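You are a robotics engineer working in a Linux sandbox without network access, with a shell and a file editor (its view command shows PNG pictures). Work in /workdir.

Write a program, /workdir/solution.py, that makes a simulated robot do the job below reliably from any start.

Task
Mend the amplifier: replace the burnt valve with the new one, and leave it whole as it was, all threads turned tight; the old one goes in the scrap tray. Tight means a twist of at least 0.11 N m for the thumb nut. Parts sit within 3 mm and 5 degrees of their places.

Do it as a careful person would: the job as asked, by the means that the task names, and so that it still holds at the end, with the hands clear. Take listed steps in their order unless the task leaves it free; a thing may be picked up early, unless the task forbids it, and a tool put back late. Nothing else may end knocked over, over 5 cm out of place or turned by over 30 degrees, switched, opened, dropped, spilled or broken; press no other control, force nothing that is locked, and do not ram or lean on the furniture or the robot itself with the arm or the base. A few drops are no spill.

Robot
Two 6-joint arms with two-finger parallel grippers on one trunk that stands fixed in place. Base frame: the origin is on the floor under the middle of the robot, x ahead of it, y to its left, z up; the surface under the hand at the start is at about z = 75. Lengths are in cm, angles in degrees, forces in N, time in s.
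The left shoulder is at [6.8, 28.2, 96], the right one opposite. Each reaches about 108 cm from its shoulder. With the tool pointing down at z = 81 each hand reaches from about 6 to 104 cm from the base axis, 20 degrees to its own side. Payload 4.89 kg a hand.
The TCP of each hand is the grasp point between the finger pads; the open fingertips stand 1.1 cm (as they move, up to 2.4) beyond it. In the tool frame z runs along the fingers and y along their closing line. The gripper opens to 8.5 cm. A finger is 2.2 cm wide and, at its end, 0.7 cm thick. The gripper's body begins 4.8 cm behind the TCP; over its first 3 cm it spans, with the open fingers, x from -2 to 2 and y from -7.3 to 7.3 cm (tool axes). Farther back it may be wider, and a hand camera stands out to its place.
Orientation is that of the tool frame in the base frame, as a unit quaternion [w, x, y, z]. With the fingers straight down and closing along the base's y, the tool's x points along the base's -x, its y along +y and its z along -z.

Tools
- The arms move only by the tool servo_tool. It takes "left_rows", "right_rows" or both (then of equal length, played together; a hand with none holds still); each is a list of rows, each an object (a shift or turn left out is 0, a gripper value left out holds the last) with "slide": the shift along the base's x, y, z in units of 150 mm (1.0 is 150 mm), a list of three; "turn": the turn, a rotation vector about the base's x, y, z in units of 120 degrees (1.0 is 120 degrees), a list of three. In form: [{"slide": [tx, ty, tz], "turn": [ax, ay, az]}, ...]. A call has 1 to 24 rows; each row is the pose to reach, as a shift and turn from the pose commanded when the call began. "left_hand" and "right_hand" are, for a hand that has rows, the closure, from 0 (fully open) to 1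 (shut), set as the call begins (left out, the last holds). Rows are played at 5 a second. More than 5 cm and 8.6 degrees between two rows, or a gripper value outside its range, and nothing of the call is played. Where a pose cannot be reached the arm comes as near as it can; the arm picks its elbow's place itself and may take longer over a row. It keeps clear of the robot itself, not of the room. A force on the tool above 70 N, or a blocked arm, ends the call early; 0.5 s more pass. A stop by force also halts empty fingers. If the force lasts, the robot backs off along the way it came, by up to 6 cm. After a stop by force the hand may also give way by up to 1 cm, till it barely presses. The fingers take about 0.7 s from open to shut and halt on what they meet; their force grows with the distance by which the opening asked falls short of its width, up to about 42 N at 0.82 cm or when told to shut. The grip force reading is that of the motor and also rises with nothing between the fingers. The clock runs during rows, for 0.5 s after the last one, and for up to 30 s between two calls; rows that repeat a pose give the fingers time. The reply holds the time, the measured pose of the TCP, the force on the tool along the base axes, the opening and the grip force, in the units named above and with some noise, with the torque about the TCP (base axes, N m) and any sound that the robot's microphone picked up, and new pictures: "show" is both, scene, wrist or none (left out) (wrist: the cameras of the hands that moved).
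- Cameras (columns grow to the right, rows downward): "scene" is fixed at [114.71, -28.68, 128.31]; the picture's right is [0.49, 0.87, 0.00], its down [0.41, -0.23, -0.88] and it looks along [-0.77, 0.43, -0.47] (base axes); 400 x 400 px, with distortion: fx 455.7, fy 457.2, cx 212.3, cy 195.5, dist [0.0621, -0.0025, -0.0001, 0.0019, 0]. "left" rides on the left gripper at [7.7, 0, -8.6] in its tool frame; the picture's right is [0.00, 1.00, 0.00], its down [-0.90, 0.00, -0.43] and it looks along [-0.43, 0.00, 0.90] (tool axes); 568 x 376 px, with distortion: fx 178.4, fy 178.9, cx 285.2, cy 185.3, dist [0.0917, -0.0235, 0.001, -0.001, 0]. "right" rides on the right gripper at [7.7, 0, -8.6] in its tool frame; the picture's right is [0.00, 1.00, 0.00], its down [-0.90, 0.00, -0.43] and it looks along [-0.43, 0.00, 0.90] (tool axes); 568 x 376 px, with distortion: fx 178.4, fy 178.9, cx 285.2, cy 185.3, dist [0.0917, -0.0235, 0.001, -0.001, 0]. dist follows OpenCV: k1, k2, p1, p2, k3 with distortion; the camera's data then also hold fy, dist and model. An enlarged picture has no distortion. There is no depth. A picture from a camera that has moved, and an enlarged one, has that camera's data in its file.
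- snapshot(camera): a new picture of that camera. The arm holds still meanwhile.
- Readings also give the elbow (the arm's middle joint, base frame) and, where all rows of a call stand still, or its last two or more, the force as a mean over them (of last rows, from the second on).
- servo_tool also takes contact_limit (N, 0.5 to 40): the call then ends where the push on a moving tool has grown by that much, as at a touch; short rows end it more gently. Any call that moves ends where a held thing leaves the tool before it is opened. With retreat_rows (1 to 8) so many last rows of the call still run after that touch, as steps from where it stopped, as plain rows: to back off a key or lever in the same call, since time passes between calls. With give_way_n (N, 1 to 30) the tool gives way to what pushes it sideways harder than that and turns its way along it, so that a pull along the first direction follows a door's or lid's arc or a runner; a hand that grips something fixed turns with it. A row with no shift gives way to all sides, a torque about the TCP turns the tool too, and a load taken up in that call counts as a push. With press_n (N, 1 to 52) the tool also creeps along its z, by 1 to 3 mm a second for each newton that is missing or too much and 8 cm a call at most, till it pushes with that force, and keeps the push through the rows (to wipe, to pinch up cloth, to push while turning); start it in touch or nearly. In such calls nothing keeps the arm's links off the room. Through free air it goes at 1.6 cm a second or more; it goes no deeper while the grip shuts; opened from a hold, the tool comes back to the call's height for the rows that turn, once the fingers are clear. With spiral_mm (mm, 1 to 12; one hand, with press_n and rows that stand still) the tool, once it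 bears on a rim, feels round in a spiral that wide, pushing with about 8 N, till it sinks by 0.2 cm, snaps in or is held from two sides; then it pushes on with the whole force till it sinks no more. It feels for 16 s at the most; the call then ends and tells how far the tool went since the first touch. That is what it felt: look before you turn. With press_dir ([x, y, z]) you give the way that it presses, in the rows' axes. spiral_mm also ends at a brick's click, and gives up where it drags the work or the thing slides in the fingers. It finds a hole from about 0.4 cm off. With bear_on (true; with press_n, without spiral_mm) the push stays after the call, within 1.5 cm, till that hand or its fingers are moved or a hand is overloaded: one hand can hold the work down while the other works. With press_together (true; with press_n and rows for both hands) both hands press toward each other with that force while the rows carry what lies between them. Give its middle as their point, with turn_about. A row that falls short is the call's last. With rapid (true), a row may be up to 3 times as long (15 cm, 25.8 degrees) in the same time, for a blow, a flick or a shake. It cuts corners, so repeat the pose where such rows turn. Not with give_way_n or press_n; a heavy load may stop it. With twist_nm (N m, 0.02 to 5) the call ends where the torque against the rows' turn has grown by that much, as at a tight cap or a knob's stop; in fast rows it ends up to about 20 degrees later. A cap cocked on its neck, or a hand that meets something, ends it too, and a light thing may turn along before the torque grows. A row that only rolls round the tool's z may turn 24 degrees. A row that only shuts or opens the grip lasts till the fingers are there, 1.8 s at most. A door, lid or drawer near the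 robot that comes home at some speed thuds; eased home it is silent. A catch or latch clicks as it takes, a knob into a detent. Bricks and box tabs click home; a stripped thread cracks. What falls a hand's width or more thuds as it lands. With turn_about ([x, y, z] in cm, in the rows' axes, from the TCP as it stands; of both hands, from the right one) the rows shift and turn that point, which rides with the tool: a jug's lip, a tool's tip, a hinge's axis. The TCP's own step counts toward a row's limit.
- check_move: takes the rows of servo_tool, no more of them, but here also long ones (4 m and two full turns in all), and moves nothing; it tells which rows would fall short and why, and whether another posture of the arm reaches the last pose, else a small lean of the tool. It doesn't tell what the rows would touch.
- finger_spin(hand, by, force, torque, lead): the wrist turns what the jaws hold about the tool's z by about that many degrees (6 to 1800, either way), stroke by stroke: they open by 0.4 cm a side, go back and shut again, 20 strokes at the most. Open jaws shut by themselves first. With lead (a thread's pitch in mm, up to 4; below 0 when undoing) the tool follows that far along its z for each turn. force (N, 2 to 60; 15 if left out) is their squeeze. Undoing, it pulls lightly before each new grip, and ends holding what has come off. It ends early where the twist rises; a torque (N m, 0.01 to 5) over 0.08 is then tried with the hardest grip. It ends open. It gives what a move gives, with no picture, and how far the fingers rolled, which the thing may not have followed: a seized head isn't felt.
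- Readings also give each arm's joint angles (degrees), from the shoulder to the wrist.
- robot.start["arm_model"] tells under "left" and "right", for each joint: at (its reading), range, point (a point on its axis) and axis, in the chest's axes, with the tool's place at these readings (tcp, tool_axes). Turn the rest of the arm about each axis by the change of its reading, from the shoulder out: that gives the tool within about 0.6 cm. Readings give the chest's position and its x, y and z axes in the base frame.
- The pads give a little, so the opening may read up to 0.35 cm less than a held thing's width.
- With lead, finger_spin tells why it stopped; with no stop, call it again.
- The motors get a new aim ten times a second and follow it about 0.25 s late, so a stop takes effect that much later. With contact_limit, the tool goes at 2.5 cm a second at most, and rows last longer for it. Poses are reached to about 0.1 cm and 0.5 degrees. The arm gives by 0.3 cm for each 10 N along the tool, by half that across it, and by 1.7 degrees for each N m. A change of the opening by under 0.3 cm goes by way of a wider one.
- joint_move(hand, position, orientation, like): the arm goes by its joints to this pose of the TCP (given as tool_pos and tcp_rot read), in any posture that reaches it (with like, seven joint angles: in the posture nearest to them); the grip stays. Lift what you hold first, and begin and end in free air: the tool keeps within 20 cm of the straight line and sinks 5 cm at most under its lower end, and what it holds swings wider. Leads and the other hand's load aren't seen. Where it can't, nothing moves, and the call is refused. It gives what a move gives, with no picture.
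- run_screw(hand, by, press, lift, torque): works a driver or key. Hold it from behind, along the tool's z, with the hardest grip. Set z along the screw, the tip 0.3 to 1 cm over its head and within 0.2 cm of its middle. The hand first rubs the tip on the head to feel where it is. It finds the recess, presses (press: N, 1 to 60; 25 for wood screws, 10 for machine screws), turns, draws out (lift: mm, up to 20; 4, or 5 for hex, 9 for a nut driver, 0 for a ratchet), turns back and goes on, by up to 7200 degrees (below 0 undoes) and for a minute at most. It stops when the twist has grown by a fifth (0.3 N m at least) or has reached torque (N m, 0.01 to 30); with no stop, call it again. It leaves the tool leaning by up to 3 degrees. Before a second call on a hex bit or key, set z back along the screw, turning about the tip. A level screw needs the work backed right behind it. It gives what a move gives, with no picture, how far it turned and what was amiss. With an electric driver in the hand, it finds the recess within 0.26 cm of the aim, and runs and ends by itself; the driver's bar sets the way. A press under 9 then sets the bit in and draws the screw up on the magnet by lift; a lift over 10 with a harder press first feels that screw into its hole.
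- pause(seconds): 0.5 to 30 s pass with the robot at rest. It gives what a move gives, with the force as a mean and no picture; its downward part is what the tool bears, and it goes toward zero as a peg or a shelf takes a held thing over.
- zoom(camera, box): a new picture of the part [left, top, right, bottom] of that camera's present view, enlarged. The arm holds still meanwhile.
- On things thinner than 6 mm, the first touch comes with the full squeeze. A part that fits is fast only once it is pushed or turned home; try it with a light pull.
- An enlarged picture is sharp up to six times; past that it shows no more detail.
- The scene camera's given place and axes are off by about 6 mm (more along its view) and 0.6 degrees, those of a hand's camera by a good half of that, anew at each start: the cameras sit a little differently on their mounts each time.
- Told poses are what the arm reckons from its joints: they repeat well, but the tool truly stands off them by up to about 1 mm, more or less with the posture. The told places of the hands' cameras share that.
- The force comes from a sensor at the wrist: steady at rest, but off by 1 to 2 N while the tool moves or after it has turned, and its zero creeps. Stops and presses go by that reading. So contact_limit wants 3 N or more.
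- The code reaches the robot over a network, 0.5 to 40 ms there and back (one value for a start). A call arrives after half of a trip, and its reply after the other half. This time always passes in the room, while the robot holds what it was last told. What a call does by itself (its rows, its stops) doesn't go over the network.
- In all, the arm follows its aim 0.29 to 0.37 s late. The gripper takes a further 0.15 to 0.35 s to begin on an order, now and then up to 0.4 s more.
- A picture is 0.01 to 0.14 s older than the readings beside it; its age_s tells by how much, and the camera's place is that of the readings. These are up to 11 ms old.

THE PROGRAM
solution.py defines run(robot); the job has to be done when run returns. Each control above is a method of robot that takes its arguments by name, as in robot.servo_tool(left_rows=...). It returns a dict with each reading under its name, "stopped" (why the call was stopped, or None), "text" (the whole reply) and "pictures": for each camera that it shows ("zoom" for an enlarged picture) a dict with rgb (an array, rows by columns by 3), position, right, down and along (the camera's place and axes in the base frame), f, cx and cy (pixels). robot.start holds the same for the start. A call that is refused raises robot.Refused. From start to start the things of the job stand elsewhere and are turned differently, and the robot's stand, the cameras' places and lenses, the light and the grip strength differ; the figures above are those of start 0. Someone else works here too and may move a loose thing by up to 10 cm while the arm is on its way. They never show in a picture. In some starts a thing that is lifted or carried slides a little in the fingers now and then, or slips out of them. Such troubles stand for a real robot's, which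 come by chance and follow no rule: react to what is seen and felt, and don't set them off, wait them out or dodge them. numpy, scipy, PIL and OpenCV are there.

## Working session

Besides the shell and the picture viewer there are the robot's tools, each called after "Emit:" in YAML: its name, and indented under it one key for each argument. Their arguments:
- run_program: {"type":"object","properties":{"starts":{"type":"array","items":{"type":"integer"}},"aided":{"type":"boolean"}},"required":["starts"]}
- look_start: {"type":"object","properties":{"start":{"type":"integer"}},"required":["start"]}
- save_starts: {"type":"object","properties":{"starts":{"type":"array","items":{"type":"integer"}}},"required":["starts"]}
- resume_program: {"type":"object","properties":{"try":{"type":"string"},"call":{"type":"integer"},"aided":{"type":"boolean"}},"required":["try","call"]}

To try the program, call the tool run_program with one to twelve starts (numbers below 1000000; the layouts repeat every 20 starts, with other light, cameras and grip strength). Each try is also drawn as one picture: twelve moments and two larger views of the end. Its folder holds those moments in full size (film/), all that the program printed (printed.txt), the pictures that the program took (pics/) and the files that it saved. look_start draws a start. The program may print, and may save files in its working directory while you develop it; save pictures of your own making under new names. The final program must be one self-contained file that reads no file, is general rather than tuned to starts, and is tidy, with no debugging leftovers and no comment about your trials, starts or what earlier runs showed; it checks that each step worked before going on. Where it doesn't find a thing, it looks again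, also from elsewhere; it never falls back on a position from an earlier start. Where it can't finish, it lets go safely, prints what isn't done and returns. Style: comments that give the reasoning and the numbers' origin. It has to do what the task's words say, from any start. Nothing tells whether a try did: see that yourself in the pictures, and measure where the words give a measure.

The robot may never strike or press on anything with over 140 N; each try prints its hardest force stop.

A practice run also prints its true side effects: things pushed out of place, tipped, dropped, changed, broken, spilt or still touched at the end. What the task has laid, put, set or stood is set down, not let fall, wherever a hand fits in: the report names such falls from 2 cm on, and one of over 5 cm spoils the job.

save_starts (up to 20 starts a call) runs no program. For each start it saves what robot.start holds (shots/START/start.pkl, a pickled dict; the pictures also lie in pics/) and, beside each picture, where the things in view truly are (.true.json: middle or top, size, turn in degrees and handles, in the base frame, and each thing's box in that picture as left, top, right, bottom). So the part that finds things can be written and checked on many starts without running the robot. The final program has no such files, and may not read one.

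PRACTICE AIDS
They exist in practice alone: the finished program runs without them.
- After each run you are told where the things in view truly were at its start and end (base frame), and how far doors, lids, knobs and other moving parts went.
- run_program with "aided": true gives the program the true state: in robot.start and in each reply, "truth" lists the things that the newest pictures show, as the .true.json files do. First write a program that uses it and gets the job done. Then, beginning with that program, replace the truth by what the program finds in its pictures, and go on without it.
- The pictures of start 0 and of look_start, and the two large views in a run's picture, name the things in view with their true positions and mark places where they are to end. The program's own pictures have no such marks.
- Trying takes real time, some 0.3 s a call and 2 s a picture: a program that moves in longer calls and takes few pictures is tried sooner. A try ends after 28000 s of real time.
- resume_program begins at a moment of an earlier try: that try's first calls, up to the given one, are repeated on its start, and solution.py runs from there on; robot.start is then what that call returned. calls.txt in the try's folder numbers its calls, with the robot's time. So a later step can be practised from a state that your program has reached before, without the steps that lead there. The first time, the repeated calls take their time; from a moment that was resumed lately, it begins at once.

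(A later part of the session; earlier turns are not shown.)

```bash
cd /workdir; ls; ls src dev; wc -l src/*; cat mk.sh; cat src/a_geom.py src/b_shapes.py src/c_things.py
```

```text
dev
mk.sh
pics
runs
shots
solution.py
src
start0
view
dev:
base.py
dbg.py
ed.py
ev.sh
ex1.py
ex2.py
ex3.py
lay.py
lg.py
log.py
models.py
mont.py
mounts.pkl
show.py
src_017
t1.py
t10.py
t11.py
t12.py
t13.py
t14.py
t15.py
t16.py
t17.py
t2.py
t3.py
t4.py
t5.py
t6.py
t7.py
t8.py
t9.py
trace.py
vis.py
x1.py
x2.py
x3.py

src:
a_geom.py
b_shapes.py
c_things.py
d_vision.py
e_arm.py
f_stock.py
g_job.py
   81 src/a_geom.py
   71 src/b_shapes.py
   96 src/c_things.py
  217 src/d_vision.py
  157 src/e_arm.py
  224 src/f_stock.py
  389 src/g_job.py
 1235 total
#!/bin/sh
# mk.sh: with tracing (and an experiment file, if given); mk.sh final: the program alone
cd /workdir
if [ "$1" = final ]; then cat src/*.py > solution.py; else cat src/*.py dev/trace.py $1 > solution.py; fi
python -c "import solution" && wc -l solution.py
import contextlib
import itertools
import math

import cv2
import numpy as np
from scipy.optimize import least_squares
from scipy.spatial import cKDTree
from scipy.spatial.transform import Rotation

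X, Y, Z = np.eye(3)


def unit(v):
    return v / np.maximum(np.linalg.norm(v, axis=-1, keepdims=True), 1e-9)


def wrap(degrees):
    return (degrees + 180) % 360 - 180


def turn(degrees):
    """Rotation matrix of a rotation vector in degrees."""
    return Rotation.from_rotvec(np.array(degrees, float), degrees=True).as_matrix()


def angle(a, b):
    return math.degrees(math.acos(np.clip(unit(a) @ unit(b), -1, 1)))


def heading(v):
    return math.degrees(math.atan2(v[1], v[0]))


def level(v, z=0.0):
    return np.array([v[0], v[1], z])


def span(a, b):
    """Horizontal distance."""
    return math.hypot(a[0] - b[0], a[1] - b[1])


class Pose:
    def __init__(self, t=(0, 0, 0), R=np.eye(3)):
        self.t, self.R = np.array(t, float), R

    def __call__(self, points):
        return np.asarray(points, float) @ self.R.T + self.t

    def __matmul__(self, other):
        return Pose(self(other.t), self.R @ other.R)

    def __add__(self, shift):
        return Pose(self.t + shift, self.R)

    def __sub__(self, shift):
        return Pose(self.t - shift, self.R)

    def at_height(self, z):
        return Pose(level(self.t, z), self.R)

    def inverse(self):
        return Pose(-self.R.T @ self.t, self.R.T)

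    def nudged(self, q):
        """Shifted by q[:3] and turned about its own origin by q[3:], in the outer axes."""
        return Pose(self.t + q[:3], turn(q[3:]) @ self.R)

    def way_to(self, other):
        return np.r_[other.t - self.t, Rotation.from_matrix(other.R @ self.R.T).as_rotvec(degrees=True)]

    @property
    def yaw(self):
        return heading(self.R[:, 0])

    @property
    def tilt(self):
        return angle(self.R[:, 2], Z)


# ---------------------------------------------------------------- shapes

class Shape:
    """Points on the edges of a faceted body: place, direction, the normals of the two faces
    that meet there, and whether the edge shows even when both faces do (a crease)."""

    def __init__(self, *pieces):
        rows = np.vstack(pieces)
        self.place, self.run, self.face_a, self.face_b = np.split(rows[:, :12], 4, axis=1)
        self.crease = rows[:, 12] > 0

    def contour(self, eye):
        """The points that show as edges from eye, and the normals of their planes of sight."""
        sight = eye - self.place
        a, b = (sight * self.face_a).sum(1) > 0, (sight * self.face_b).sum(1) > 0
        shows = (a != b) | (self.crease & a & b)
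        normal = unit(np.cross(self.run[shows], sight[shows]))
        return self.place[shows], normal


def edge(start, end, face_a, face_b, gap, crease=False):
    start, end = np.array(start, float), np.array(end, float)
    n = max(1, round(np.linalg.norm(end - start) / gap))
    places = start + np.outer((np.arange(n) + 0.5) / n, end - start)
    return np.c_[places, np.tile(np.r_[unit(end - start), face_a, face_b, crease], (n, 1))]


def rim(half_x, half_y, z, face, gap, at=(0, 0), hollow=False):
    """The four edges round a level rectangular face, or round a hole in it."""
    centre, rows = np.r_[at, z], []
    for out, along in ((half_x * X, half_y * Y), (half_y * Y, half_x * X)):
        for side in (out, -out):
            wall = unit(-side if hollow else side)
            rows.append(edge(centre + side - along, centre + side + along, face, wall, gap, crease=hollow))
    return np.vstack(rows)


def lathe(profile, creases=(), gap=0.2, facets=40):
    """A turned body. The profile lists (radius, height) with the material on its left."""
    profile = np.array(profile, float)
    slope = unit(np.diff(profile, axis=0))
    normal = np.c_[slope[:, 1], -slope[:, 0]]
    half = math.pi / facets

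    def place(rz, a):
        return np.array([rz[0] * math.cos(a), rz[0] * math.sin(a), rz[1]])

    rows = []
    for k, a in enumerate(np.arange(facets) * 2 * half):
        for i in range(1, len(profile) - 1):
            if k % max(1, round(gap / (2 * half * profile[i, 0]))) == 0:
                rows.append(np.r_[place(profile[i], a), place((1, 0), a + math.pi / 2),
                                  place(normal[i - 1], a), place(normal[i], a), i in creases])
        for i in np.flatnonzero(abs(normal[:, 0]) > 0.3):
            rows.append(edge(place(profile[i], a), place(profile[i + 1], a),
                             place(normal[i], a - half), place(normal[i], a + half), gap))
    return np.vstack(rows)


def shifted(rows, by):
    return rows + np.r_[by, np.zeros(10)]


def block(low, high, gap):
    (x0, y0, z0), (x1, y1, z1) = low, high
    at, half = ((x0 + x1) / 2, (y0 + y1) / 2), ((x1 - x0) / 2, (y1 - y0) / 2)
    uprights = [edge((x, y, z0), (x, y, z1), a * X, b * Y, gap)
                for x, a in ((x0, -1), (x1, 1)) for y, b in ((y0, -1), (y1, 1))]
    return np.vstack([rim(*half, z0, -Z, gap, at), rim(*half, z1, Z, gap, at), *uprights])


# ---------------------------------------------------------------- the things of the job
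# Sizes were measured by fitting these shapes to enlarged pictures. Each thing's origin is the
# middle of its foot. The amplifier's lies on the bench under the socket, x to the back.

STUD_AT = 8.5 * Y
HOLE = lathe([(0.6, 1.5), (0.32, 1.5), (0.32, 1.2)], creases=[1], gap=0.12)
GUARD = Shape(rim(2.2, 10, 1.5, Z, 0.35), shifted(HOLE, STUD_AT), shifted(HOLE, -STUD_AT),
              *(edge((x, -10, 0), (x, 10, 0), np.sign(x) * X, -Z, 0.35) for x in (-2.2, 2.2)),
              *(rim(1.4, 0.2, 1.5, Z, 0.6, (0, 1.2 * k), hollow=True) for k in range(-5, 6)))
NUT = Shape(lathe([(0, 0), (1.07, 0), (1.07, 1.48), (0, 1.48)], creases=[2], gap=0.17))
CAN = Shape(lathe([(0, 0), (1.44, 0), (1.44, 6.8), (1.3, 7.02), (0.51, 7.02), (0.51, 6.8)],
                  creases=[3, 4], gap=0.25))
GLASS = lathe([(0, 0.6), (0.85, 0.6), (1.04, 0.78), (1.04, 4.47), (0.92, 4.9), (0.62, 5.2), (0.2, 5.33),
               (0, 5.33)], creases=[3])
BURNT = Shape(GLASS)
CLEAR_GLASS = np.vstack([GLASS, lathe([(0, 1.75), (0.93, 1.75), (0.93, 1.8)])])
VALVE = Shape(CLEAR_GLASS)
SEATED_VALVE = Shape(shifted(CLEAR_GLASS, 4.3 * Z))
SOCKET = Shape(lathe([(1.24, 4.2), (1.24, 4.81), (0.63, 4.81), (0.63, 4.2)], creases=[1, 2], gap=0.15))
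STUD_END = [(0.25, 13.68), (0.16, 13.89), (0, 13.89)]
STUD = Shape(lathe([(0.25, 13.1), *STUD_END], gap=0.05))
POST = Shape(lathe([(0.5, 9), (0.5, 12.7), (0.25, 12.7), *STUD_END], creases=[1], gap=0.1))
TRAY = Shape(rim(5.5, 4.25, 2.8, Z, 0.4), rim(5.2, 3.95, 2.8, Z, 0.4, hollow=True), rim(5.4, 4.15, 0, -Z, 0.4))
# Chassis and transformers, then power valves and posts, as (lowest corner, highest corner).
CHASSIS = [((-3.23, -9.97, 0.2), (9.26, 9.97, 4.15)), ((4.96, 1.37, 4.15), (8.71, 7.64, 8.3)),
           ((4.96, -7.64, 4.15), (8.71, -1.37, 8.3))]
UPRIGHTS = [((-r, y - r, 4.15), (r, y + r, top)) for y, r, top in
            ((4.4, 1.2, 11.8), (-4.4, 1.2, 11.8), (8.5, 0.5, 13.9), (-8.5, 0.5, 13.9))]
TRAY_BOXES = [((-5.5, -4.25, 0), (5.5, 4.25, 0.4)),
              *(((x, -4.25, 0), (x + 0.3, 4.25, 2.8)) for x in (-5.5, 5.2)),
              *(((-5.5, y, 0), (5.5, y + 0.3, 2.8)) for y in (-4.25, 3.95))]
AMPLIFIER = Shape(*(block(low, high, 0.4) for low, high in CHASSIS))

BENCH = 75.0   # as the task tells it; the guard's height then gives it exactly
# Tints as lowest hue, highest hue and least saturation. Guard, nuts and tray show hues of about
# 95, 37 and 7 degrees; the mat, at 25, is told from the last two by its saturation of under 0.5.
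GREEN, YELLOW, RED = (65, 160, 0.2), (28, 65, 0.5), (-20, 17, 0.55)


class Thing:
    """size: half width, half length and height. sure: the least agreement that proves it is there.
    hold: the height of the point that is gripped, and how far that point lies beyond the TCP.
    home: where it belongs, in the amplifier's frame."""

    def __init__(self, name, shape, size, sure, tint=None, hold=None, home=None, boxes=None):
        self.name, self.shape, self.sure, self.tint, self.hold = name, shape, sure, tint, hold
        self.radius, self.half_length, self.height = size
        self.boxes = np.array(boxes or [((-size[0], -size[1], 0), size)], float)
        self.extent = math.hypot(max(size[:2]), self.height / 2)
        self.swing = math.degrees(0.15 / self.extent)    # a turn that moves its ends by 0.15 cm
        self.round = self.radius == self.half_length
        self.home = home and Pose(home)
        self.pose = None
        self.fitted = False      # it sits at its home
        self.lost = False        # pose only tells where it was last

    def middle(self, pose=None):
        return (pose or self.pose)(self.height / 2 * Z)

    def corners(self):
        return np.array(list(itertools.product(*zip(self.boxes[:, 0].min(0), self.boxes[:, 1].max(0)))))

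    def gap(self, points):
        """Distance of the points from it."""
        inner = self.pose.inverse()(points)[:, None]
        outside = np.maximum(0, np.maximum(self.boxes[:, 0] - inner, inner - self.boxes[:, 1]))
        return np.linalg.norm(outside, axis=2).min(1)

    def top(self, points):
        """Height of its upper face over the points, 0 beside it."""
        inner = self.pose.inverse()(points)[:, None, :2]
        over = ((inner >= self.boxes[:, 0, :2]) & (inner <= self.boxes[:, 1, :2])).all(2)
        return (over * (self.boxes[:, 1, 2] + self.pose.t[2])).max(1)

    def depth(self, R):
        """How far its lowest point lies under its middle when it is turned by R."""
        if self.round:
            return self.height / 2 * abs(R[2, 2]) + self.radius * math.hypot(R[2, 0], R[2, 1])
        return abs(R[2]) @ (self.radius, self.half_length, self.height / 2)

    def stances(self):
        """The ways in which it may rest on a level surface, near enough for a search."""
        if not self.round:
            # It looks the same from either end, and keeps the end that it had.
            yaws = np.arange(-90, 90, min(10, 50 / self.half_length))
            return [turn(((self.pose.yaw if self.pose else 0) + yaw) * Z) for yaw in yaws]
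        if not self.pose:
            return [np.eye(3)]
        lying = [turn(yaw * Z) @ turn(90 * Y) for yaw in range(0, 360, 12)]
        return [np.eye(3), turn(180 * Y), *lying]

    def resting(self, R):
        """Its pose when, turned by R, it rests on a level surface with its middle over the origin."""
        return Pose(self.depth(R) * Z - self.height / 2 * R[:, 2], R)
```

```bash
cd /workdir; cat src/d_vision.py
```

```text
# ---------------------------------------------------------------- seeing

def camera_pose(picture):
    axes = np.column_stack([picture['right'], picture['down'], picture['along']])
    return Pose(picture['position'], Rotation.from_matrix(axes).as_matrix())


class View:
    """A picture without distortion, and the camera's pose."""

    def __init__(self, picture, mount=None):
        self.rgb = np.ascontiguousarray(picture['rgb'])
        self.f, self.centre = picture['f'], np.array([picture['cx'], picture['cy']])
        self.told = camera_pose(picture)
        self.camera = self.told @ (mount or Pose())
        self.open = np.ones(self.rgb.shape[:2], np.uint8)
        # In logarithms an edge is as strong in the shade as in the light; the
        # added 25 grey levels keep the grain of dark places from counting.
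        self.tone = np.log(self.rgb.astype(np.float32) + 25)
        self.smooth = cv2.GaussianBlur(self.rgb.astype(np.float32) / 100, (0, 0), 0.9)
        self.fields = {}

    def project(self, points, camera=None):
        camera = camera or self.camera
        p = (points - camera.t) @ camera.R
        return self.f * p[..., :2] / np.maximum(p[..., 2:], 0.5) + self.centre

    def scale(self, point):
        """Pixels to the centimetre there."""
        return self.f / max((point - self.camera.t) @ self.camera.R[:, 2], 0.5)

    def hide(self, points):
        cv2.fillConvexPoly(self.open, cv2.convexHull(np.round(self.project(points)).astype(np.int32)), 0)

    def sample(self, image, uv, how=cv2.INTER_LINEAR):
        uv = np.asarray(uv, np.float32)
        return cv2.remap(image, uv[..., 0], uv[..., 1], how)

    def pick(self, image, points):
        """The image's values at the pixels of these points, 0 outside."""
        column, row = np.round(self.project(points)).astype(int).T
        inside = (column >= 0) & (column < image.shape[1]) & (row >= 0) & (row < image.shape[0])
        return (image[row * inside, column * inside].T * inside).T

    def shows(self, uv):
        """Which of these pixels lie in the picture and are not hidden by the hand."""
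        return self.sample(self.open, np.reshape(uv, (-1, 1, 2)), cv2.INTER_NEAREST)[:, 0] > 0

    def contour(self, shape, pose):
        """The shape's edge points (in its own frame), their pixels and their normals in the picture."""
        points, normals = shape.contour(pose.inverse()(self.camera.t))
        return points, self.project(pose(points)), unit((normals @ pose.R.T @ self.camera.R)[:, :2])

    def field(self, blur):
        """Cosine and sine of twice the direction of the edge at each pixel, faded where it is faint."""
        blur = round(max(blur, 1.0))
        if blur not in self.fields:
            soft = cv2.GaussianBlur(self.tone, (0, 0), blur)
            gx, gy = (cv2.Sobel(soft, -1, *order) * blur / 8 for order in ((1, 0), (0, 1)))
            xx, yy, xy = (gx * gx).sum(2), (gy * gy).sum(2), (gx * gy).sum(2)
            field = np.dstack([xx - yy, 2 * xy]) / (xx + yy + FAINT ** 2)[..., None]
            self.fields[blur] = field * self.open[..., None]
        return self.fields[blur]

    def agreement(self, shape, pose, shifts=np.zeros((1, 3)), slack=0.0):
        """For each shift of the pose, how well the picture's edges follow the shape's: about
        0 for chance and 1 at best. Edges may be off by slack (cm)."""
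        points, _, normals = self.contour(shape, pose)
        twice = np.c_[normals[:, 0] ** 2 - normals[:, 1] ** 2, 2 * normals[:, 0] * normals[:, 1]]
        uv = self.project(pose(points) + shifts[:, None])
        found = self.sample(self.field(slack * self.scale(pose.t)), uv)
        shown = self.sample(self.open, uv, cv2.INTER_NEAREST).sum(1)
        # A body of which little shows must not win with that little.
        return (found * twice).sum((1, 2)) / np.maximum(shown, 0.6 * len(points))

    def matches(self, shape, pose, reach):
        """For each edge point, the edge of the picture that lies within reach (pixels) across it."""
        points, uv, normals = self.contour(shape, pose)
        steps = np.arange(-reach - 1, reach + 1.01, 0.5)
        line = self.sample(self.smooth, uv[:, None] + steps[:, None] * normals[:, None])
        slope = np.linalg.norm(line[:, 2:] - line[:, :-2], axis=2)
        before, here, after = slope[:, :-2], slope[:, 1:-1], slope[:, 2:]
        steps = steps[2:-2]
        peaks = (here >= before) & (here > after) & (here > FAINT / 2)
        best = (peaks * np.sqrt(here) * (1 - 0.6 * (steps / reach) ** 2)).argmax(1)
        at = np.arange(len(points)), best
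        bend = np.minimum(before[at] - 2 * here[at] + after[at], -1e-6)
        offset = steps[best] + np.clip(0.25 * (before[at] - after[at]) / bend, -0.25, 0.25)
        margin = (reach + 1) * normals
        good = peaks[at] & self.shows(uv + margin) & self.shows(uv - margin)
        weight = here[at] / np.hypot(here[at], FAINT)
        return points[good], (uv + offset[:, None] * normals)[good], (normals * weight[:, None])[good]

    def tinted(self, tint, points):
        """The share of the picture within half a centimetre of each point that has this tint."""
        hue, saturation, _ = cv2.split(cv2.cvtColor(self.smooth, cv2.COLOR_RGB2HSV))
        alike = (wrap(hue) > tint[0]) & (wrap(hue) < tint[1]) & (saturation > tint[2])
        soft = cv2.GaussianBlur(np.float32(alike * self.open), (0, 0), min(0.5 * self.scale(points.mean(0)), 9))
        return self.pick(soft, points)

    def bare(self, tone):
        """Where the picture shows the bench, whose tone is given: its colour, no brighter, no edge."""
        off = cv2.GaussianBlur(self.tone, (0, 0), 1.5) - tone
        light = off.mean(2)
        colour = np.linalg.norm(off - light[..., None], axis=2)
        edges = np.linalg.norm(self.field(1.5), axis=2)
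        alike = (colour < 0.13) & (light < 0.45) & (light > -0.8) & (edges < 0.85) & (self.open > 0)
        return cv2.erode(np.uint8(alike), np.ones((5, 5), np.uint8), borderValue=0)


FAINT = 0.04   # slope of the tone per pixel: twice that of the grain
PIXEL = 0.7    # how far a matched edge may miss before it counts for less
HELD = 1e-3    # as a spread: this coordinate is not free


def solve(misses, start, spread):
    """Least squares in which wrong matches fade out; spread is the doubt about each unknown."""
    def scaled(q):
        m = misses(q * spread) / PIXEL
        return np.r_[np.sign(m) * np.sqrt(np.log1p(m * m)), q]
    return least_squares(scaled, start / spread, method='lm', x_scale=1.0, max_nfev=200).x * spread


def fit(views, shape, guess, spread, frame=Pose(), reaches=(5, 3, 2)):
    """The pose near guess that lays the shape's edges on those of the pictures, and the agreement.
    Guess, result and spread (3 shifts, 3 turns) are in the given frame."""
    spread, q = np.array(spread, float), np.zeros(6)
    for reach in reaches:
        pairs = [(view, *view.matches(shape, frame @ guess.nudged(q), reach)) for view in views]

        def misses(q):
            pose = frame @ guess.nudged(q)
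            return np.concatenate([((view.project(pose(p)) - uv) * n).sum(1) for view, p, uv, n in pairs])
        q = solve(misses, q, spread)
    pose = guess.nudged(q)
    return pose, float(np.mean([view.agreement(shape, frame @ pose)[0] for view in views]))


def lattice(radius, step, axes=(X, Y)):
    ticks = np.arange(-round(radius / step), round(radius / step) + 1) * step
    shifts = np.array(list(itertools.product(ticks, repeat=len(axes)))) @ np.array(axes)
    return shifts[np.linalg.norm(shifts, axis=1) <= radius + 1e-6]


def search(views, shape, poses, shifts, step):
    """The best of the given poses, each tried at each of the shifts, which lie step apart."""
    scores = np.array([np.mean([view.agreement(shape, pose, shifts, 0.6 * step) for view in views], axis=0)
                       for pose in poses])
    which, where = np.unravel_index(scores.argmax(), scores.shape)
    return poses[which] + shifts[where]


def turned(thing, pose, axes, most):
    """The pose turned about the thing's middle by up to so many degrees, in small steps."""
    middle = thing.middle(pose)
    return [Pose(middle, turn(way)) @ (pose - middle) for way in lattice(most, thing.swing, axes)]


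def fit_mount(views, shape, guess):
    """The camera's error on its mount and the level shape's pose that best explain all the views."""
    pairs = []
    for view in views:
        pose = search([view], shape, [guess], lattice(1.5, 0.1), 0.1)
        pose, _ = fit([view], shape, pose, (0.3, 0.3, 0.4, 0.5, 0.5, 1), reaches=(7, 5, 3, 2))
        pairs.append((view, *view.matches(shape, pose, 2)))

    def misses(q):
        mount, pose = Pose().nudged(q[:6]), guess.nudged(q[6:])
        return np.concatenate([((view.project(pose(p), view.told @ mount) - uv) * n).sum(1)
                               for view, p, uv, n in pairs])

    # The task gives the mount's error as about 0.35 cm and 0.35 degrees.
    spread = np.array([0.4, 0.4, 0.4, 0.4, 0.4, 0.4, 1, 1, 1, HELD, HELD, 3])
    q = least_squares(lambda q: np.r_[misses(q), q / spread], np.zeros(12)).x
    for _ in range(3):
        q = solve(misses, q, spread)
        mount, pose = Pose().nudged(q[:6]), guess.nudged(q[6:])
        for view in views:
            view.camera = view.told @ mount
        pairs = [(view, *view.matches(shape, pose, 2)) for view in views]
    return mount, pose, np.mean([view.agreement(shape, pose) for view in views])


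def scan(views, thing, places, stances, step, keep=6):
    """The likeliest poses of the thing, resting on one of the places in one of the stances."""
    if thing.tint:
        middles = places + thing.height / 2 * Z
        places = places[np.max([view.tinted(thing.tint, middles) for view in views], axis=0) > 0.3]
    # The outline changes with the line of sight, so it is worked out anew for each tile of 6 cm.
    tiles = np.round(places[:, 0] / 6) * 1000 + np.round(places[:, 1] / 6)
    found = []
    for tile in np.unique(tiles):
        spots = places[tiles == tile]
        centre = spots.mean(0)
        near = [view for view in views if view.pick(view.open, spots).any()]
        best = (0, None)
        for stance in stances if near else ():
            pose = thing.resting(stance) + centre
            scores = [view.agreement(thing.shape, pose, spots - centre, 0.6 * step) for view in near]
            scores = np.sort(scores, axis=0)[-3:].sum(0) / 3
            if scores.max() > best[0]:
                best = scores.max(), pose + (spots[scores.argmax()] - centre)
        found.append(best)
    return [pose for score, pose in sorted(found, key=lambda pair: -pair[0])[:keep] if score > thing.sure / 3]


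def carve(views, places):
    """The points up to 7 cm over the places that no picture shows to be empty. A point is empty
    if the bare bench is seen through it. What lies beyond the bench's edge counts as taken."""
    points = np.concatenate([places + height * Z for height in (0.3, 1.5, 3, 5, 7)])
    taken = np.ones(len(points), bool)
    tones = np.concatenate([view.pick(view.tone, places)[view.pick(view.open, places) > 0] for view in views])
    for view in views:
        taken &= view.pick(view.bare(np.median(tones, axis=0)), points) == 0
    return points[np.cumprod(taken.reshape(5, -1), axis=0).ravel() > 0]
```

```bash
cd /workdir; cat src/e_arm.py src/f_stock.py
```

```text
# ---------------------------------------------------------------- an arm

class Setback(Exception):
    """Something went wrong that another try may put right."""


def hand_at(place, yaw=0.0, lean=0.0):
    """A hand that points down. At yaw 0 its camera is on the robot's side; lean lifts the camera."""
    return Pose(place, turn(yaw * Z) @ turn(lean * Y) @ np.diag([-1.0, 1.0, -1.0]))


def fingertip(opening):
    """How far the fingertips stand beyond the TCP: from 1.1 when open to 2.4 when nearly shut."""
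    return 2.4 - 1.3 * ((opening - 1) / 7.5) ** 2


def hand_parts(opening):
    """Pads, knuckles, links, body and camera, each as the corners of its far and its near face."""
    tip, pad = fingertip(opening), opening / 2

    def face(half_x, y0, y1, z, x=0.0):
        return [(x - half_x, y0, z), (x + half_x, y0, z), (x + half_x, y1, z), (x - half_x, y1, z)]

    finger = np.array([[face(1.1, pad, pad + 0.75, tip), face(1.1, pad, pad + 0.75, tip - 3.8)],
                       [face(0.9, pad + 0.5, pad + 1.2, tip - 2.2), face(1.6, pad, pad + 2.4, tip - 4.2)],
                       [face(1.9, pad, pad + 2.4, tip - 4.3), face(1.9, 1.0, 4.6 + opening / 3, -7.2)]])
    body = [face(3.2, -3.5, 3.5, -7.6), face(4.2, -4.2, 4.2, -18)]
    camera = [face(3.3, -3, 3, -7.2, 7.0), face(3.3, -3, 3, -12, 7.0)]
    return np.concatenate([finger, finger * (1, -1, 1), [body, camera]])


class Arm:
    def __init__(self, robot, side):
        self.robot, self.side = robot, side
        self.sign = 1 if side == 'left' else -1
        self.shoulder = np.add(robot.start['chest position'], robot.start['arm_model'][side]['point'][0])
        self.lens = robot.start['pictures'][side]
        self.read(robot.start)
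        self.aim = self.pose     # the pose that was last commanded
        self.camera = self.pose.inverse() @ camera_pose(self.lens)
        self.mount = None        # the true camera in the frame of the told one, once measured
        self.load = None         # the thing in the fingers
        self.held = None         # its pose in the tool frame

    def read(self, reply):
        w, x, y, z = reply[f'{self.side}_tcp_rot']
        self.pose = Pose(reply[f'{self.side}_tool_pos'], Rotation.from_quat([x, y, z, w]).as_matrix())
        self.opening = reply[f'{self.side}_width']
        self.stopped = reply['stopped'] or ''
        self.heard = reply['text'].partition('heard:')[2]

    def posture(self, pose):
        """The reach that the arm has to spare at this pose, and the angle of its last joint.
        By the arm's model the wrist lies 24.2 behind the TCP and 13.3 beside the arm's plane,
        on a link of 10 from the forearm's end, which reaches 81.7 from the shoulder."""
        along = pose.R[:, 2]
        wrist = pose.t - 24.2 * along - self.shoulder
        plane = heading(wrist) + self.sign * math.degrees(math.asin(13.3 / math.hypot(*wrist[:2])))
        normal = turn(plane * Z) @ Y
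        link = unit(np.cross(along, normal))
        spare = 81.7 - np.linalg.norm(wrist + self.sign * 13.3 * normal - 10 * link)
        return spare, math.degrees(math.atan2(-pose.R[:, 1] @ link, -pose.R[:, 0] @ link))

    def reaches(self, pose):
        spare, wrist = self.posture(pose)
        return spare > 0.2 and abs(wrist) < 168     # the last joint ends at 175

    def within_reach(self, pose):
        """The pose drawn in toward the shoulder as far as need be, for a look from nearby."""
        while self.posture(pose)[0] < 0.5:
            pose = pose + 0.5 * unit(level(self.shoulder - pose.t))
        return pose

    def play(self, rows, opening=None, **options):
        """Rows are shifts and turns from the aim."""
        options[f'{self.side}_rows'] = [{'slide': (row[:3] / 15).tolist(), 'turn': (row[3:] / 120).tolist()}
                                        for row in rows]
        if opening is not None:
            options[f'{self.side}_hand'] = 1 - opening / 8.5
        self.read(self.robot.servo_tool(**options))
        self.aim = self.pose if self.stopped or 'turn_about' in options else self.aim.nudged(rows[-1])
        # The pads give by 0.35 at most, so a smaller opening means that the fingers are empty.
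        if self.load and self.opening < 2 * self.load.radius - 0.5:
            thing = self.let_go()
            thing.lost = True
            raise Setback(f'the {thing.name} slipped out of the fingers')
        if self.stopped and 'asked' not in self.stopped:
            raise Setback(f'a move was stopped: {self.stopped}')

    def let_go(self):
        thing, self.load = self.load, None
        thing.pose = self.pose @ self.held
        return thing

    def jaws(self, opening):
        self.play([np.zeros(6)], opening)

    def move(self, goal, opening=None, within=0.2):
        """Through free air. The joints stick and may leave the hand 0.1 off; where that matters,
        what is missing is added. Easing makes the middle rows 1.5 times as long as the mean."""
        for _ in range(4):
            way = self.aim.way_to(goal)
            count = math.ceil(max(np.linalg.norm(way[:3]) / 2.5, np.linalg.norm(way[3:]) / 5.5, 1))
            calls = math.ceil(count / 22)
            for _ in range(calls):
                self.play(np.outer(eased(math.ceil(count / calls)), way / calls), opening)
            if np.linalg.norm(self.pose.t - goal.t) < within:
                return
            self.aim = self.pose

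    def roll(self, degrees, sink=0.0, pace=15.5, **options):
        """About the tool's own axis, counterclockwise seen from above; such rows may turn 24 degrees."""
        way = np.r_[-sink * Z, -degrees * self.aim.R[:, 2]]
        self.play(np.outer(eased(max(1, math.ceil(abs(degrees) / pace))), way), **options)

    def spin(self, **orders):
        self.read(self.robot.finger_spin(hand=self.side, **orders))
        self.aim = self.pose

    def feel(self, goal, force=4, pace=0.5):
        """Toward the goal until the push has grown by force. Tells whether it did."""
        start, way = self.aim, self.aim.way_to(goal)
        length = max(np.linalg.norm(way[:3]), 0.01)
        count = math.ceil(max(length / pace, np.linalg.norm(way[3:]) / 2))
        for left in range(count, 0, -24):
            self.play(np.outer(np.arange(1, min(left, 24) + 1) / count, way), contact_limit=force)
            if self.stopped:
                self.aim = start.nudged(way * np.clip((self.pose.t - start.t) @ way[:3] / length ** 2, 0, 1))
                return True
        return False

    def look(self, point, radius, past_load=True):
        """An enlarged picture of what lies within radius of the point, with the hand masked out."""
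        lens, (rows, columns) = self.lens, self.lens['rgb'].shape[:2]
        seen = (self.pose @ self.camera).inverse()(point)
        depth = max(seen[2], 1.0)
        slope = seen[:2] / depth
        pixel = lens['f'] * slope * (1 + lens['dist'][0] * min(slope @ slope, 1)) + (lens['cx'], lens['cy'])
        size = np.array([columns, rows])
        half = size / 2 * np.clip(2 * lens['f'] * radius / depth / rows, 1 / 6, 1)
        pixel = np.clip(pixel, half, size - half)
        reply = self.robot.zoom(camera=self.side, box=np.r_[pixel - half, pixel + half].astype(int).tolist())
        view = View(reply['pictures']['zoom'], self.mount)
        self.pose = view.told @ self.camera.inverse()
        for part in hand_parts(self.opening)[:-2]:
            view.hide(self.pose(part.reshape(-1, 3)))
        if self.load and past_load:
            view.hide((self.pose @ self.held)(self.load.corners()))
        return view


def eased(count):
    """Shares of a way that begin and end slowly; the last is repeated twice so that the arm has settled."""
    share = np.minimum(np.arange(1, count + 3) / count, 1)
    return share * share * (3 - 2 * share)


# ---------------------------------------------------------------- finding things

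class Failure(Exception):
    """The job cannot be finished."""


class Workplace:
    """What stands on the bench and where, and the arm that is at work."""

    def __init__(self, robot):
        self.arms = [Arm(robot, 'left'), Arm(robot, 'right')]
        self.arm = None
        self.bench = BENCH
        self.clutter = None
        self.amplifier = Thing('amplifier', AMPLIFIER, (6.3, 10, 8.3), 0.4, boxes=CHASSIS + UPRIGHTS)
        self.tray = Thing('scrap tray', TRAY, (5.5, 4.25, 2.8), 0.45, RED, boxes=TRAY_BOXES)
        self.guard = Thing('guard', GUARD, (2.2, 10, 1.5), 0.45, GREEN, hold=(0.75, 1.65), home=(0, 0, 11.5))
        self.nuts = [Thing(f'{side} nut', NUT, (1.07, 1.07, 1.48), 0.5, YELLOW, hold=(0.74, 1.86), home=(0, y, 13))
                     for side, y in (('left', 8.5), ('right', -8.5))]
        self.can = Thing('can', CAN, (1.44, 1.44, 7.02), 0.5, hold=(5.4, 1.6), home=(0, 0, 4.2))
        self.burnt = Thing('burnt valve', BURNT, (1.04, 1.04, 5.33), 0.35, hold=(3.5, 1.85), home=(0, 0, 4.3))
        self.valve = Thing('new valve', VALVE, (1.04, 1.04, 5.33), 0.5, hold=(3.5, 1.85), home=(0, 0, 4.3))
        self.parts = [*self.nuts, self.guard, self.can, self.burnt, self.valve]
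        for part in self.parts:
            part.fitted = part is not self.valve

    def standing(self, but=None):
        """The things whose places are known."""
        return [thing for thing in (self.amplifier, self.tray, *self.parts)
                if thing.pose and not thing.lost and thing is not but and thing is not self.arm.load]

    def place_amplifier(self, pose):
        self.amplifier.pose = pose
        for part in self.parts:
            if part.fitted:
                part.pose = pose @ part.home

    # ---- getting about

    def clear_height(self):
        """The TCP's height at which fingers and load pass 1.5 over the thumb nuts."""
        arm = self.arm
        hang = np.linalg.norm(arm.held.t) if arm.load else 0
        return self.bench + 16 + max(2.5, hang)

    def rise(self):
        arm, height = self.arm, self.clear_height()
        if arm.aim.t[2] < height - 0.3:
            arm.move(arm.within_reach(arm.aim.at_height(height)))

    def travel(self, goal, opening=None):
        """Over everything to the place above the goal, or to the goal if that is higher."""
        arm = self.arm
        self.rise()
        goal = arm.within_reach(goal.at_height(max(goal.t[2], self.clear_height())))
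        # Rolling first by the joint's own angles never takes it through its end stop.
        roll = arm.posture(goal)[1] - arm.posture(arm.pose)[1]
        if abs(roll) > 40:
            arm.roll(roll)
        arm.move(goal, opening)

    def retire(self, arm):
        """Up and back to the arm's own side, out of the other's way."""
        self.arm = arm
        self.travel(hand_at(level(arm.shoulder, self.bench + 35) + (34, -6 * arm.sign, 0)))

    def look_round(self, point, radius, height, turns=(-115, 0, 115)):
        """Pictures from three sides: the camera stands 7.7 off the hand's axis, so a roll takes it round."""
        arm = self.arm
        if arm.posture(arm.pose)[1] > 0:
            turns = turns[::-1]
        over = arm.within_reach(hand_at(level(point, max(self.bench + height, self.clear_height()))))
        straight = -arm.posture(over)[1]
        views = []
        for yaw in turns:
            self.travel(hand_at(over.t, straight + yaw))
            views.append(arm.look(point, radius))
        return views

    def calibrate(self, guess):
        """Measures how the camera sits on its mount, and with it the guard's pose, from pictures of the
        guard. Rolls tell the mount's shifts from its turns, leans its depth, and a step aside its roll."""
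        arm, views, middle = self.arm, [], self.guard.middle(guess)
        for yaw, lean, step in ((-90, 0, 0), (0, 20, 0), (0, -20, 0), (0, 0, 12), (90, 0, 0)):
            hand = hand_at(middle, guess.yaw + yaw, lean)
            self.travel(Pose(hand((-3, step * arm.sign, -12)), hand.R))
            views.append(arm.look(middle, 11))
        mount, pose, agreement = fit_mount(views, GUARD, guess)
        if agreement < self.guard.sure:
            return None
        arm.mount = mount
        return pose

    def choose_arm(self, *hands):
        """Keeps the arm that is at work if it reaches these poses, else changes to the better one."""
        def spare(arm):
            return min(arm.posture(hand)[0] for hand in hands)
        best = max(self.arms, key=spare)
        if spare(self.arm) < 0.2 and best is not self.arm:
            self.retire(self.arm)
            self.arm = best
        if self.arm.mount is None and not self.calibrate(self.guard.pose):
            raise Setback('the guard did not show well enough to check the camera on')

    # ---- looking

    def take_stock(self):
        """Finds everything before anything is taken apart. The green guard is the easiest to tell."""
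        for arm in reversed(self.arms):
            self.retire(arm)
        self.find_guard()
        views = self.survey()
        for thing in (self.tray, self.valve):
            self.find(thing, views)

    def find_guard(self):
        # The middle of what both arms reach first, then the places round it.
        for place in ((68, 8), (68, 38), (68, -22), (45, 20), (45, -10)):
            centre = level(place, self.bench + 11.5)
            views = self.look_round(centre, 22, 33)
            for guess in scan(views, self.guard, centre + lattice(26, 0.5), self.guard.stances(), 0.5, keep=2):
                pose = self.calibrate(guess)
                if pose:
                    self.bench = pose.t[2] - self.guard.home.t[2]
                    return self.place_amplifier(self.facing(pose @ self.guard.home.inverse(), views))
        raise Failure('the amplifier was not found')

    def facing(self, pose, views):
        """The guard is alike at both ends; the chassis tells which way the amplifier faces."""
        return max((pose, pose @ Pose(R=turn(180 * Z))),
                   key=lambda way: sum(view.agreement(AMPLIFIER, way, slack=0.3)[0] for view in views))

    def work_area(self, step, ahead=0):
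        """Places on the bench round the amplifier, with more room on the working arm's side."""
        places = lattice(46, step)
        return self.amplifier.pose.t + places[abs(places[:, 0]) < 18] + (1 + ahead, 8 * self.arm.sign, 0)

    def survey(self, ahead=0):
        """Pictures of the work area from three stations; they also tell where the bench is free."""
        centre = self.work_area(1, ahead).mean(0)
        views = [view for y in (-24, 0, 24) for view in self.look_round(centre + y * self.arm.sign * Y, 18, 25)]
        if not ahead:
            points = carve(views, self.work_area(0.5))
            known = np.min([thing.gap(points) for thing in self.standing()], axis=0) < 1.5
            self.clutter = cKDTree(points[~known])
        return views

    def supports(self, thing, places):
        """The places raised to whatever the thing could rest on there."""
        heights = np.max([other.top(places) for other in self.standing(but=thing)], axis=0)
        on_top = places.copy()
        on_top[:, 2] = np.maximum(heights, self.bench)
        if not thing.home:
            return places
        # A part may also have fallen back to its home, wholly or in part.
        home = self.amplifier.pose(thing.home.t)
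        return np.concatenate([on_top, *(home + lattice(0.6, 0.2) + z * Z for z in (0, 0.4, 0.8, 1.2))])

    def find(self, thing, views=None):
        """Looks round the place where it was last, then over the whole work area, then farther off."""
        step = 0.3 if thing.round else 0.5
        thing.lost = True
        for ahead in (None, 0, 14, -14):
            if ahead is None and thing.pose:
                centre = level(thing.middle(), self.bench)
                views, places = self.look_round(centre + 4 * Z, 14, 24), centre + lattice(14, step)
            else:
                views, places = views if ahead is None else self.survey(ahead), self.work_area(step, ahead or 0)
            for guess in scan(views, thing, self.supports(thing, places), thing.stances(), step, keep=4):
                if self.inspect(thing, guess):
                    return
        raise Failure(f'the {thing.name} was not found')

    def inspect(self, thing, guess, doubt=1.0):
        """Measures the thing's pose from three sides, if it is near the guess."""
        views = self.look_round(thing.middle(guess), thing.extent + 2, 0)
        pose = guess
        for _ in range(2):
            poses = turned(thing, pose, pose.R.T[[0, 1 if thing.round else 2]], 3 * thing.swing)
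            pose = search(views, thing.shape, poses, lattice(0.5, 0.1, (X, Y, Z)), 0.1)
        pose, agreement = max((fit(views, thing.shape, start, (0.2, 0.2, 0.2, 3, 3, 3)) for start in (guess, pose)),
                              key=lambda result: result[1])
        if pose.tilt < 1.3 * thing.swing:
            upright = Pose(pose.t, turn(pose.yaw * Z))
            pose, agreement = fit(views, thing.shape, upright, (0.2, 0.2, 0.2, HELD, HELD, HELD if thing.round else 1))
        # The two nuts look alike, and so do the two valves.
        twins = [other for other in self.standing(but=thing) if other.radius == thing.radius]
        if agreement < doubt * thing.sure or any(twin.gap(thing.middle(pose)[None]) == 0 for twin in twins):
            return False
        thing.pose, thing.lost = pose, False
        if thing is self.amplifier:
            self.place_amplifier(Pose(level(pose.t, self.bench), turn(pose.yaw * Z)))
        return True

    def look_again(self, thing):
        if not self.inspect(thing, thing.pose):
            self.find(thing)

    def glance(self, thing):
        """One picture from where the hand is, to see that the thing is still there, and just where."""
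        views = [self.arm.look(thing.middle(), thing.extent + 1.5)]
        upright = thing.round and not 10 < thing.pose.tilt < 170
        pose = search(views, thing.shape, [thing.pose], lattice(1.4, 0.07), 0.07)
        pose, agreement = fit(views, thing.shape, pose, (0.2, 0.2, HELD, HELD, HELD, HELD if upright else 2))
        if agreement < 0.8 * thing.sure:
            thing.lost = True
            raise Setback(f'the {thing.name} is not where it was')
        thing.pose = pose

    def sight(self, shape, feature, hand, aside):
        """How far a feature of the amplifier stands off its known place. Told poses are off by up to 0.1
        with the posture; a look with the hand turned as it will work cancels that. The hand steps aside
        so that its load does not hide the feature."""
        point = self.amplifier.pose(feature)
        guess = Pose(level(point, self.bench), self.amplifier.pose.R)
        self.travel(Pose(guess.t - hand.R @ aside, hand.R))
        views = [self.arm.look(point, 3)]
        pose = search(views, shape, [guess], lattice(0.45, 0.03), 0.03)
        pose, agreement = fit(views, shape, pose, (0.1, 0.1, HELD, HELD, HELD, HELD), reaches=(3, 2))
        if agreement < 0.35:
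            self.amplifier.lost = True
            raise Setback('the amplifier is not where it was')
        return pose.t - guess.t
```

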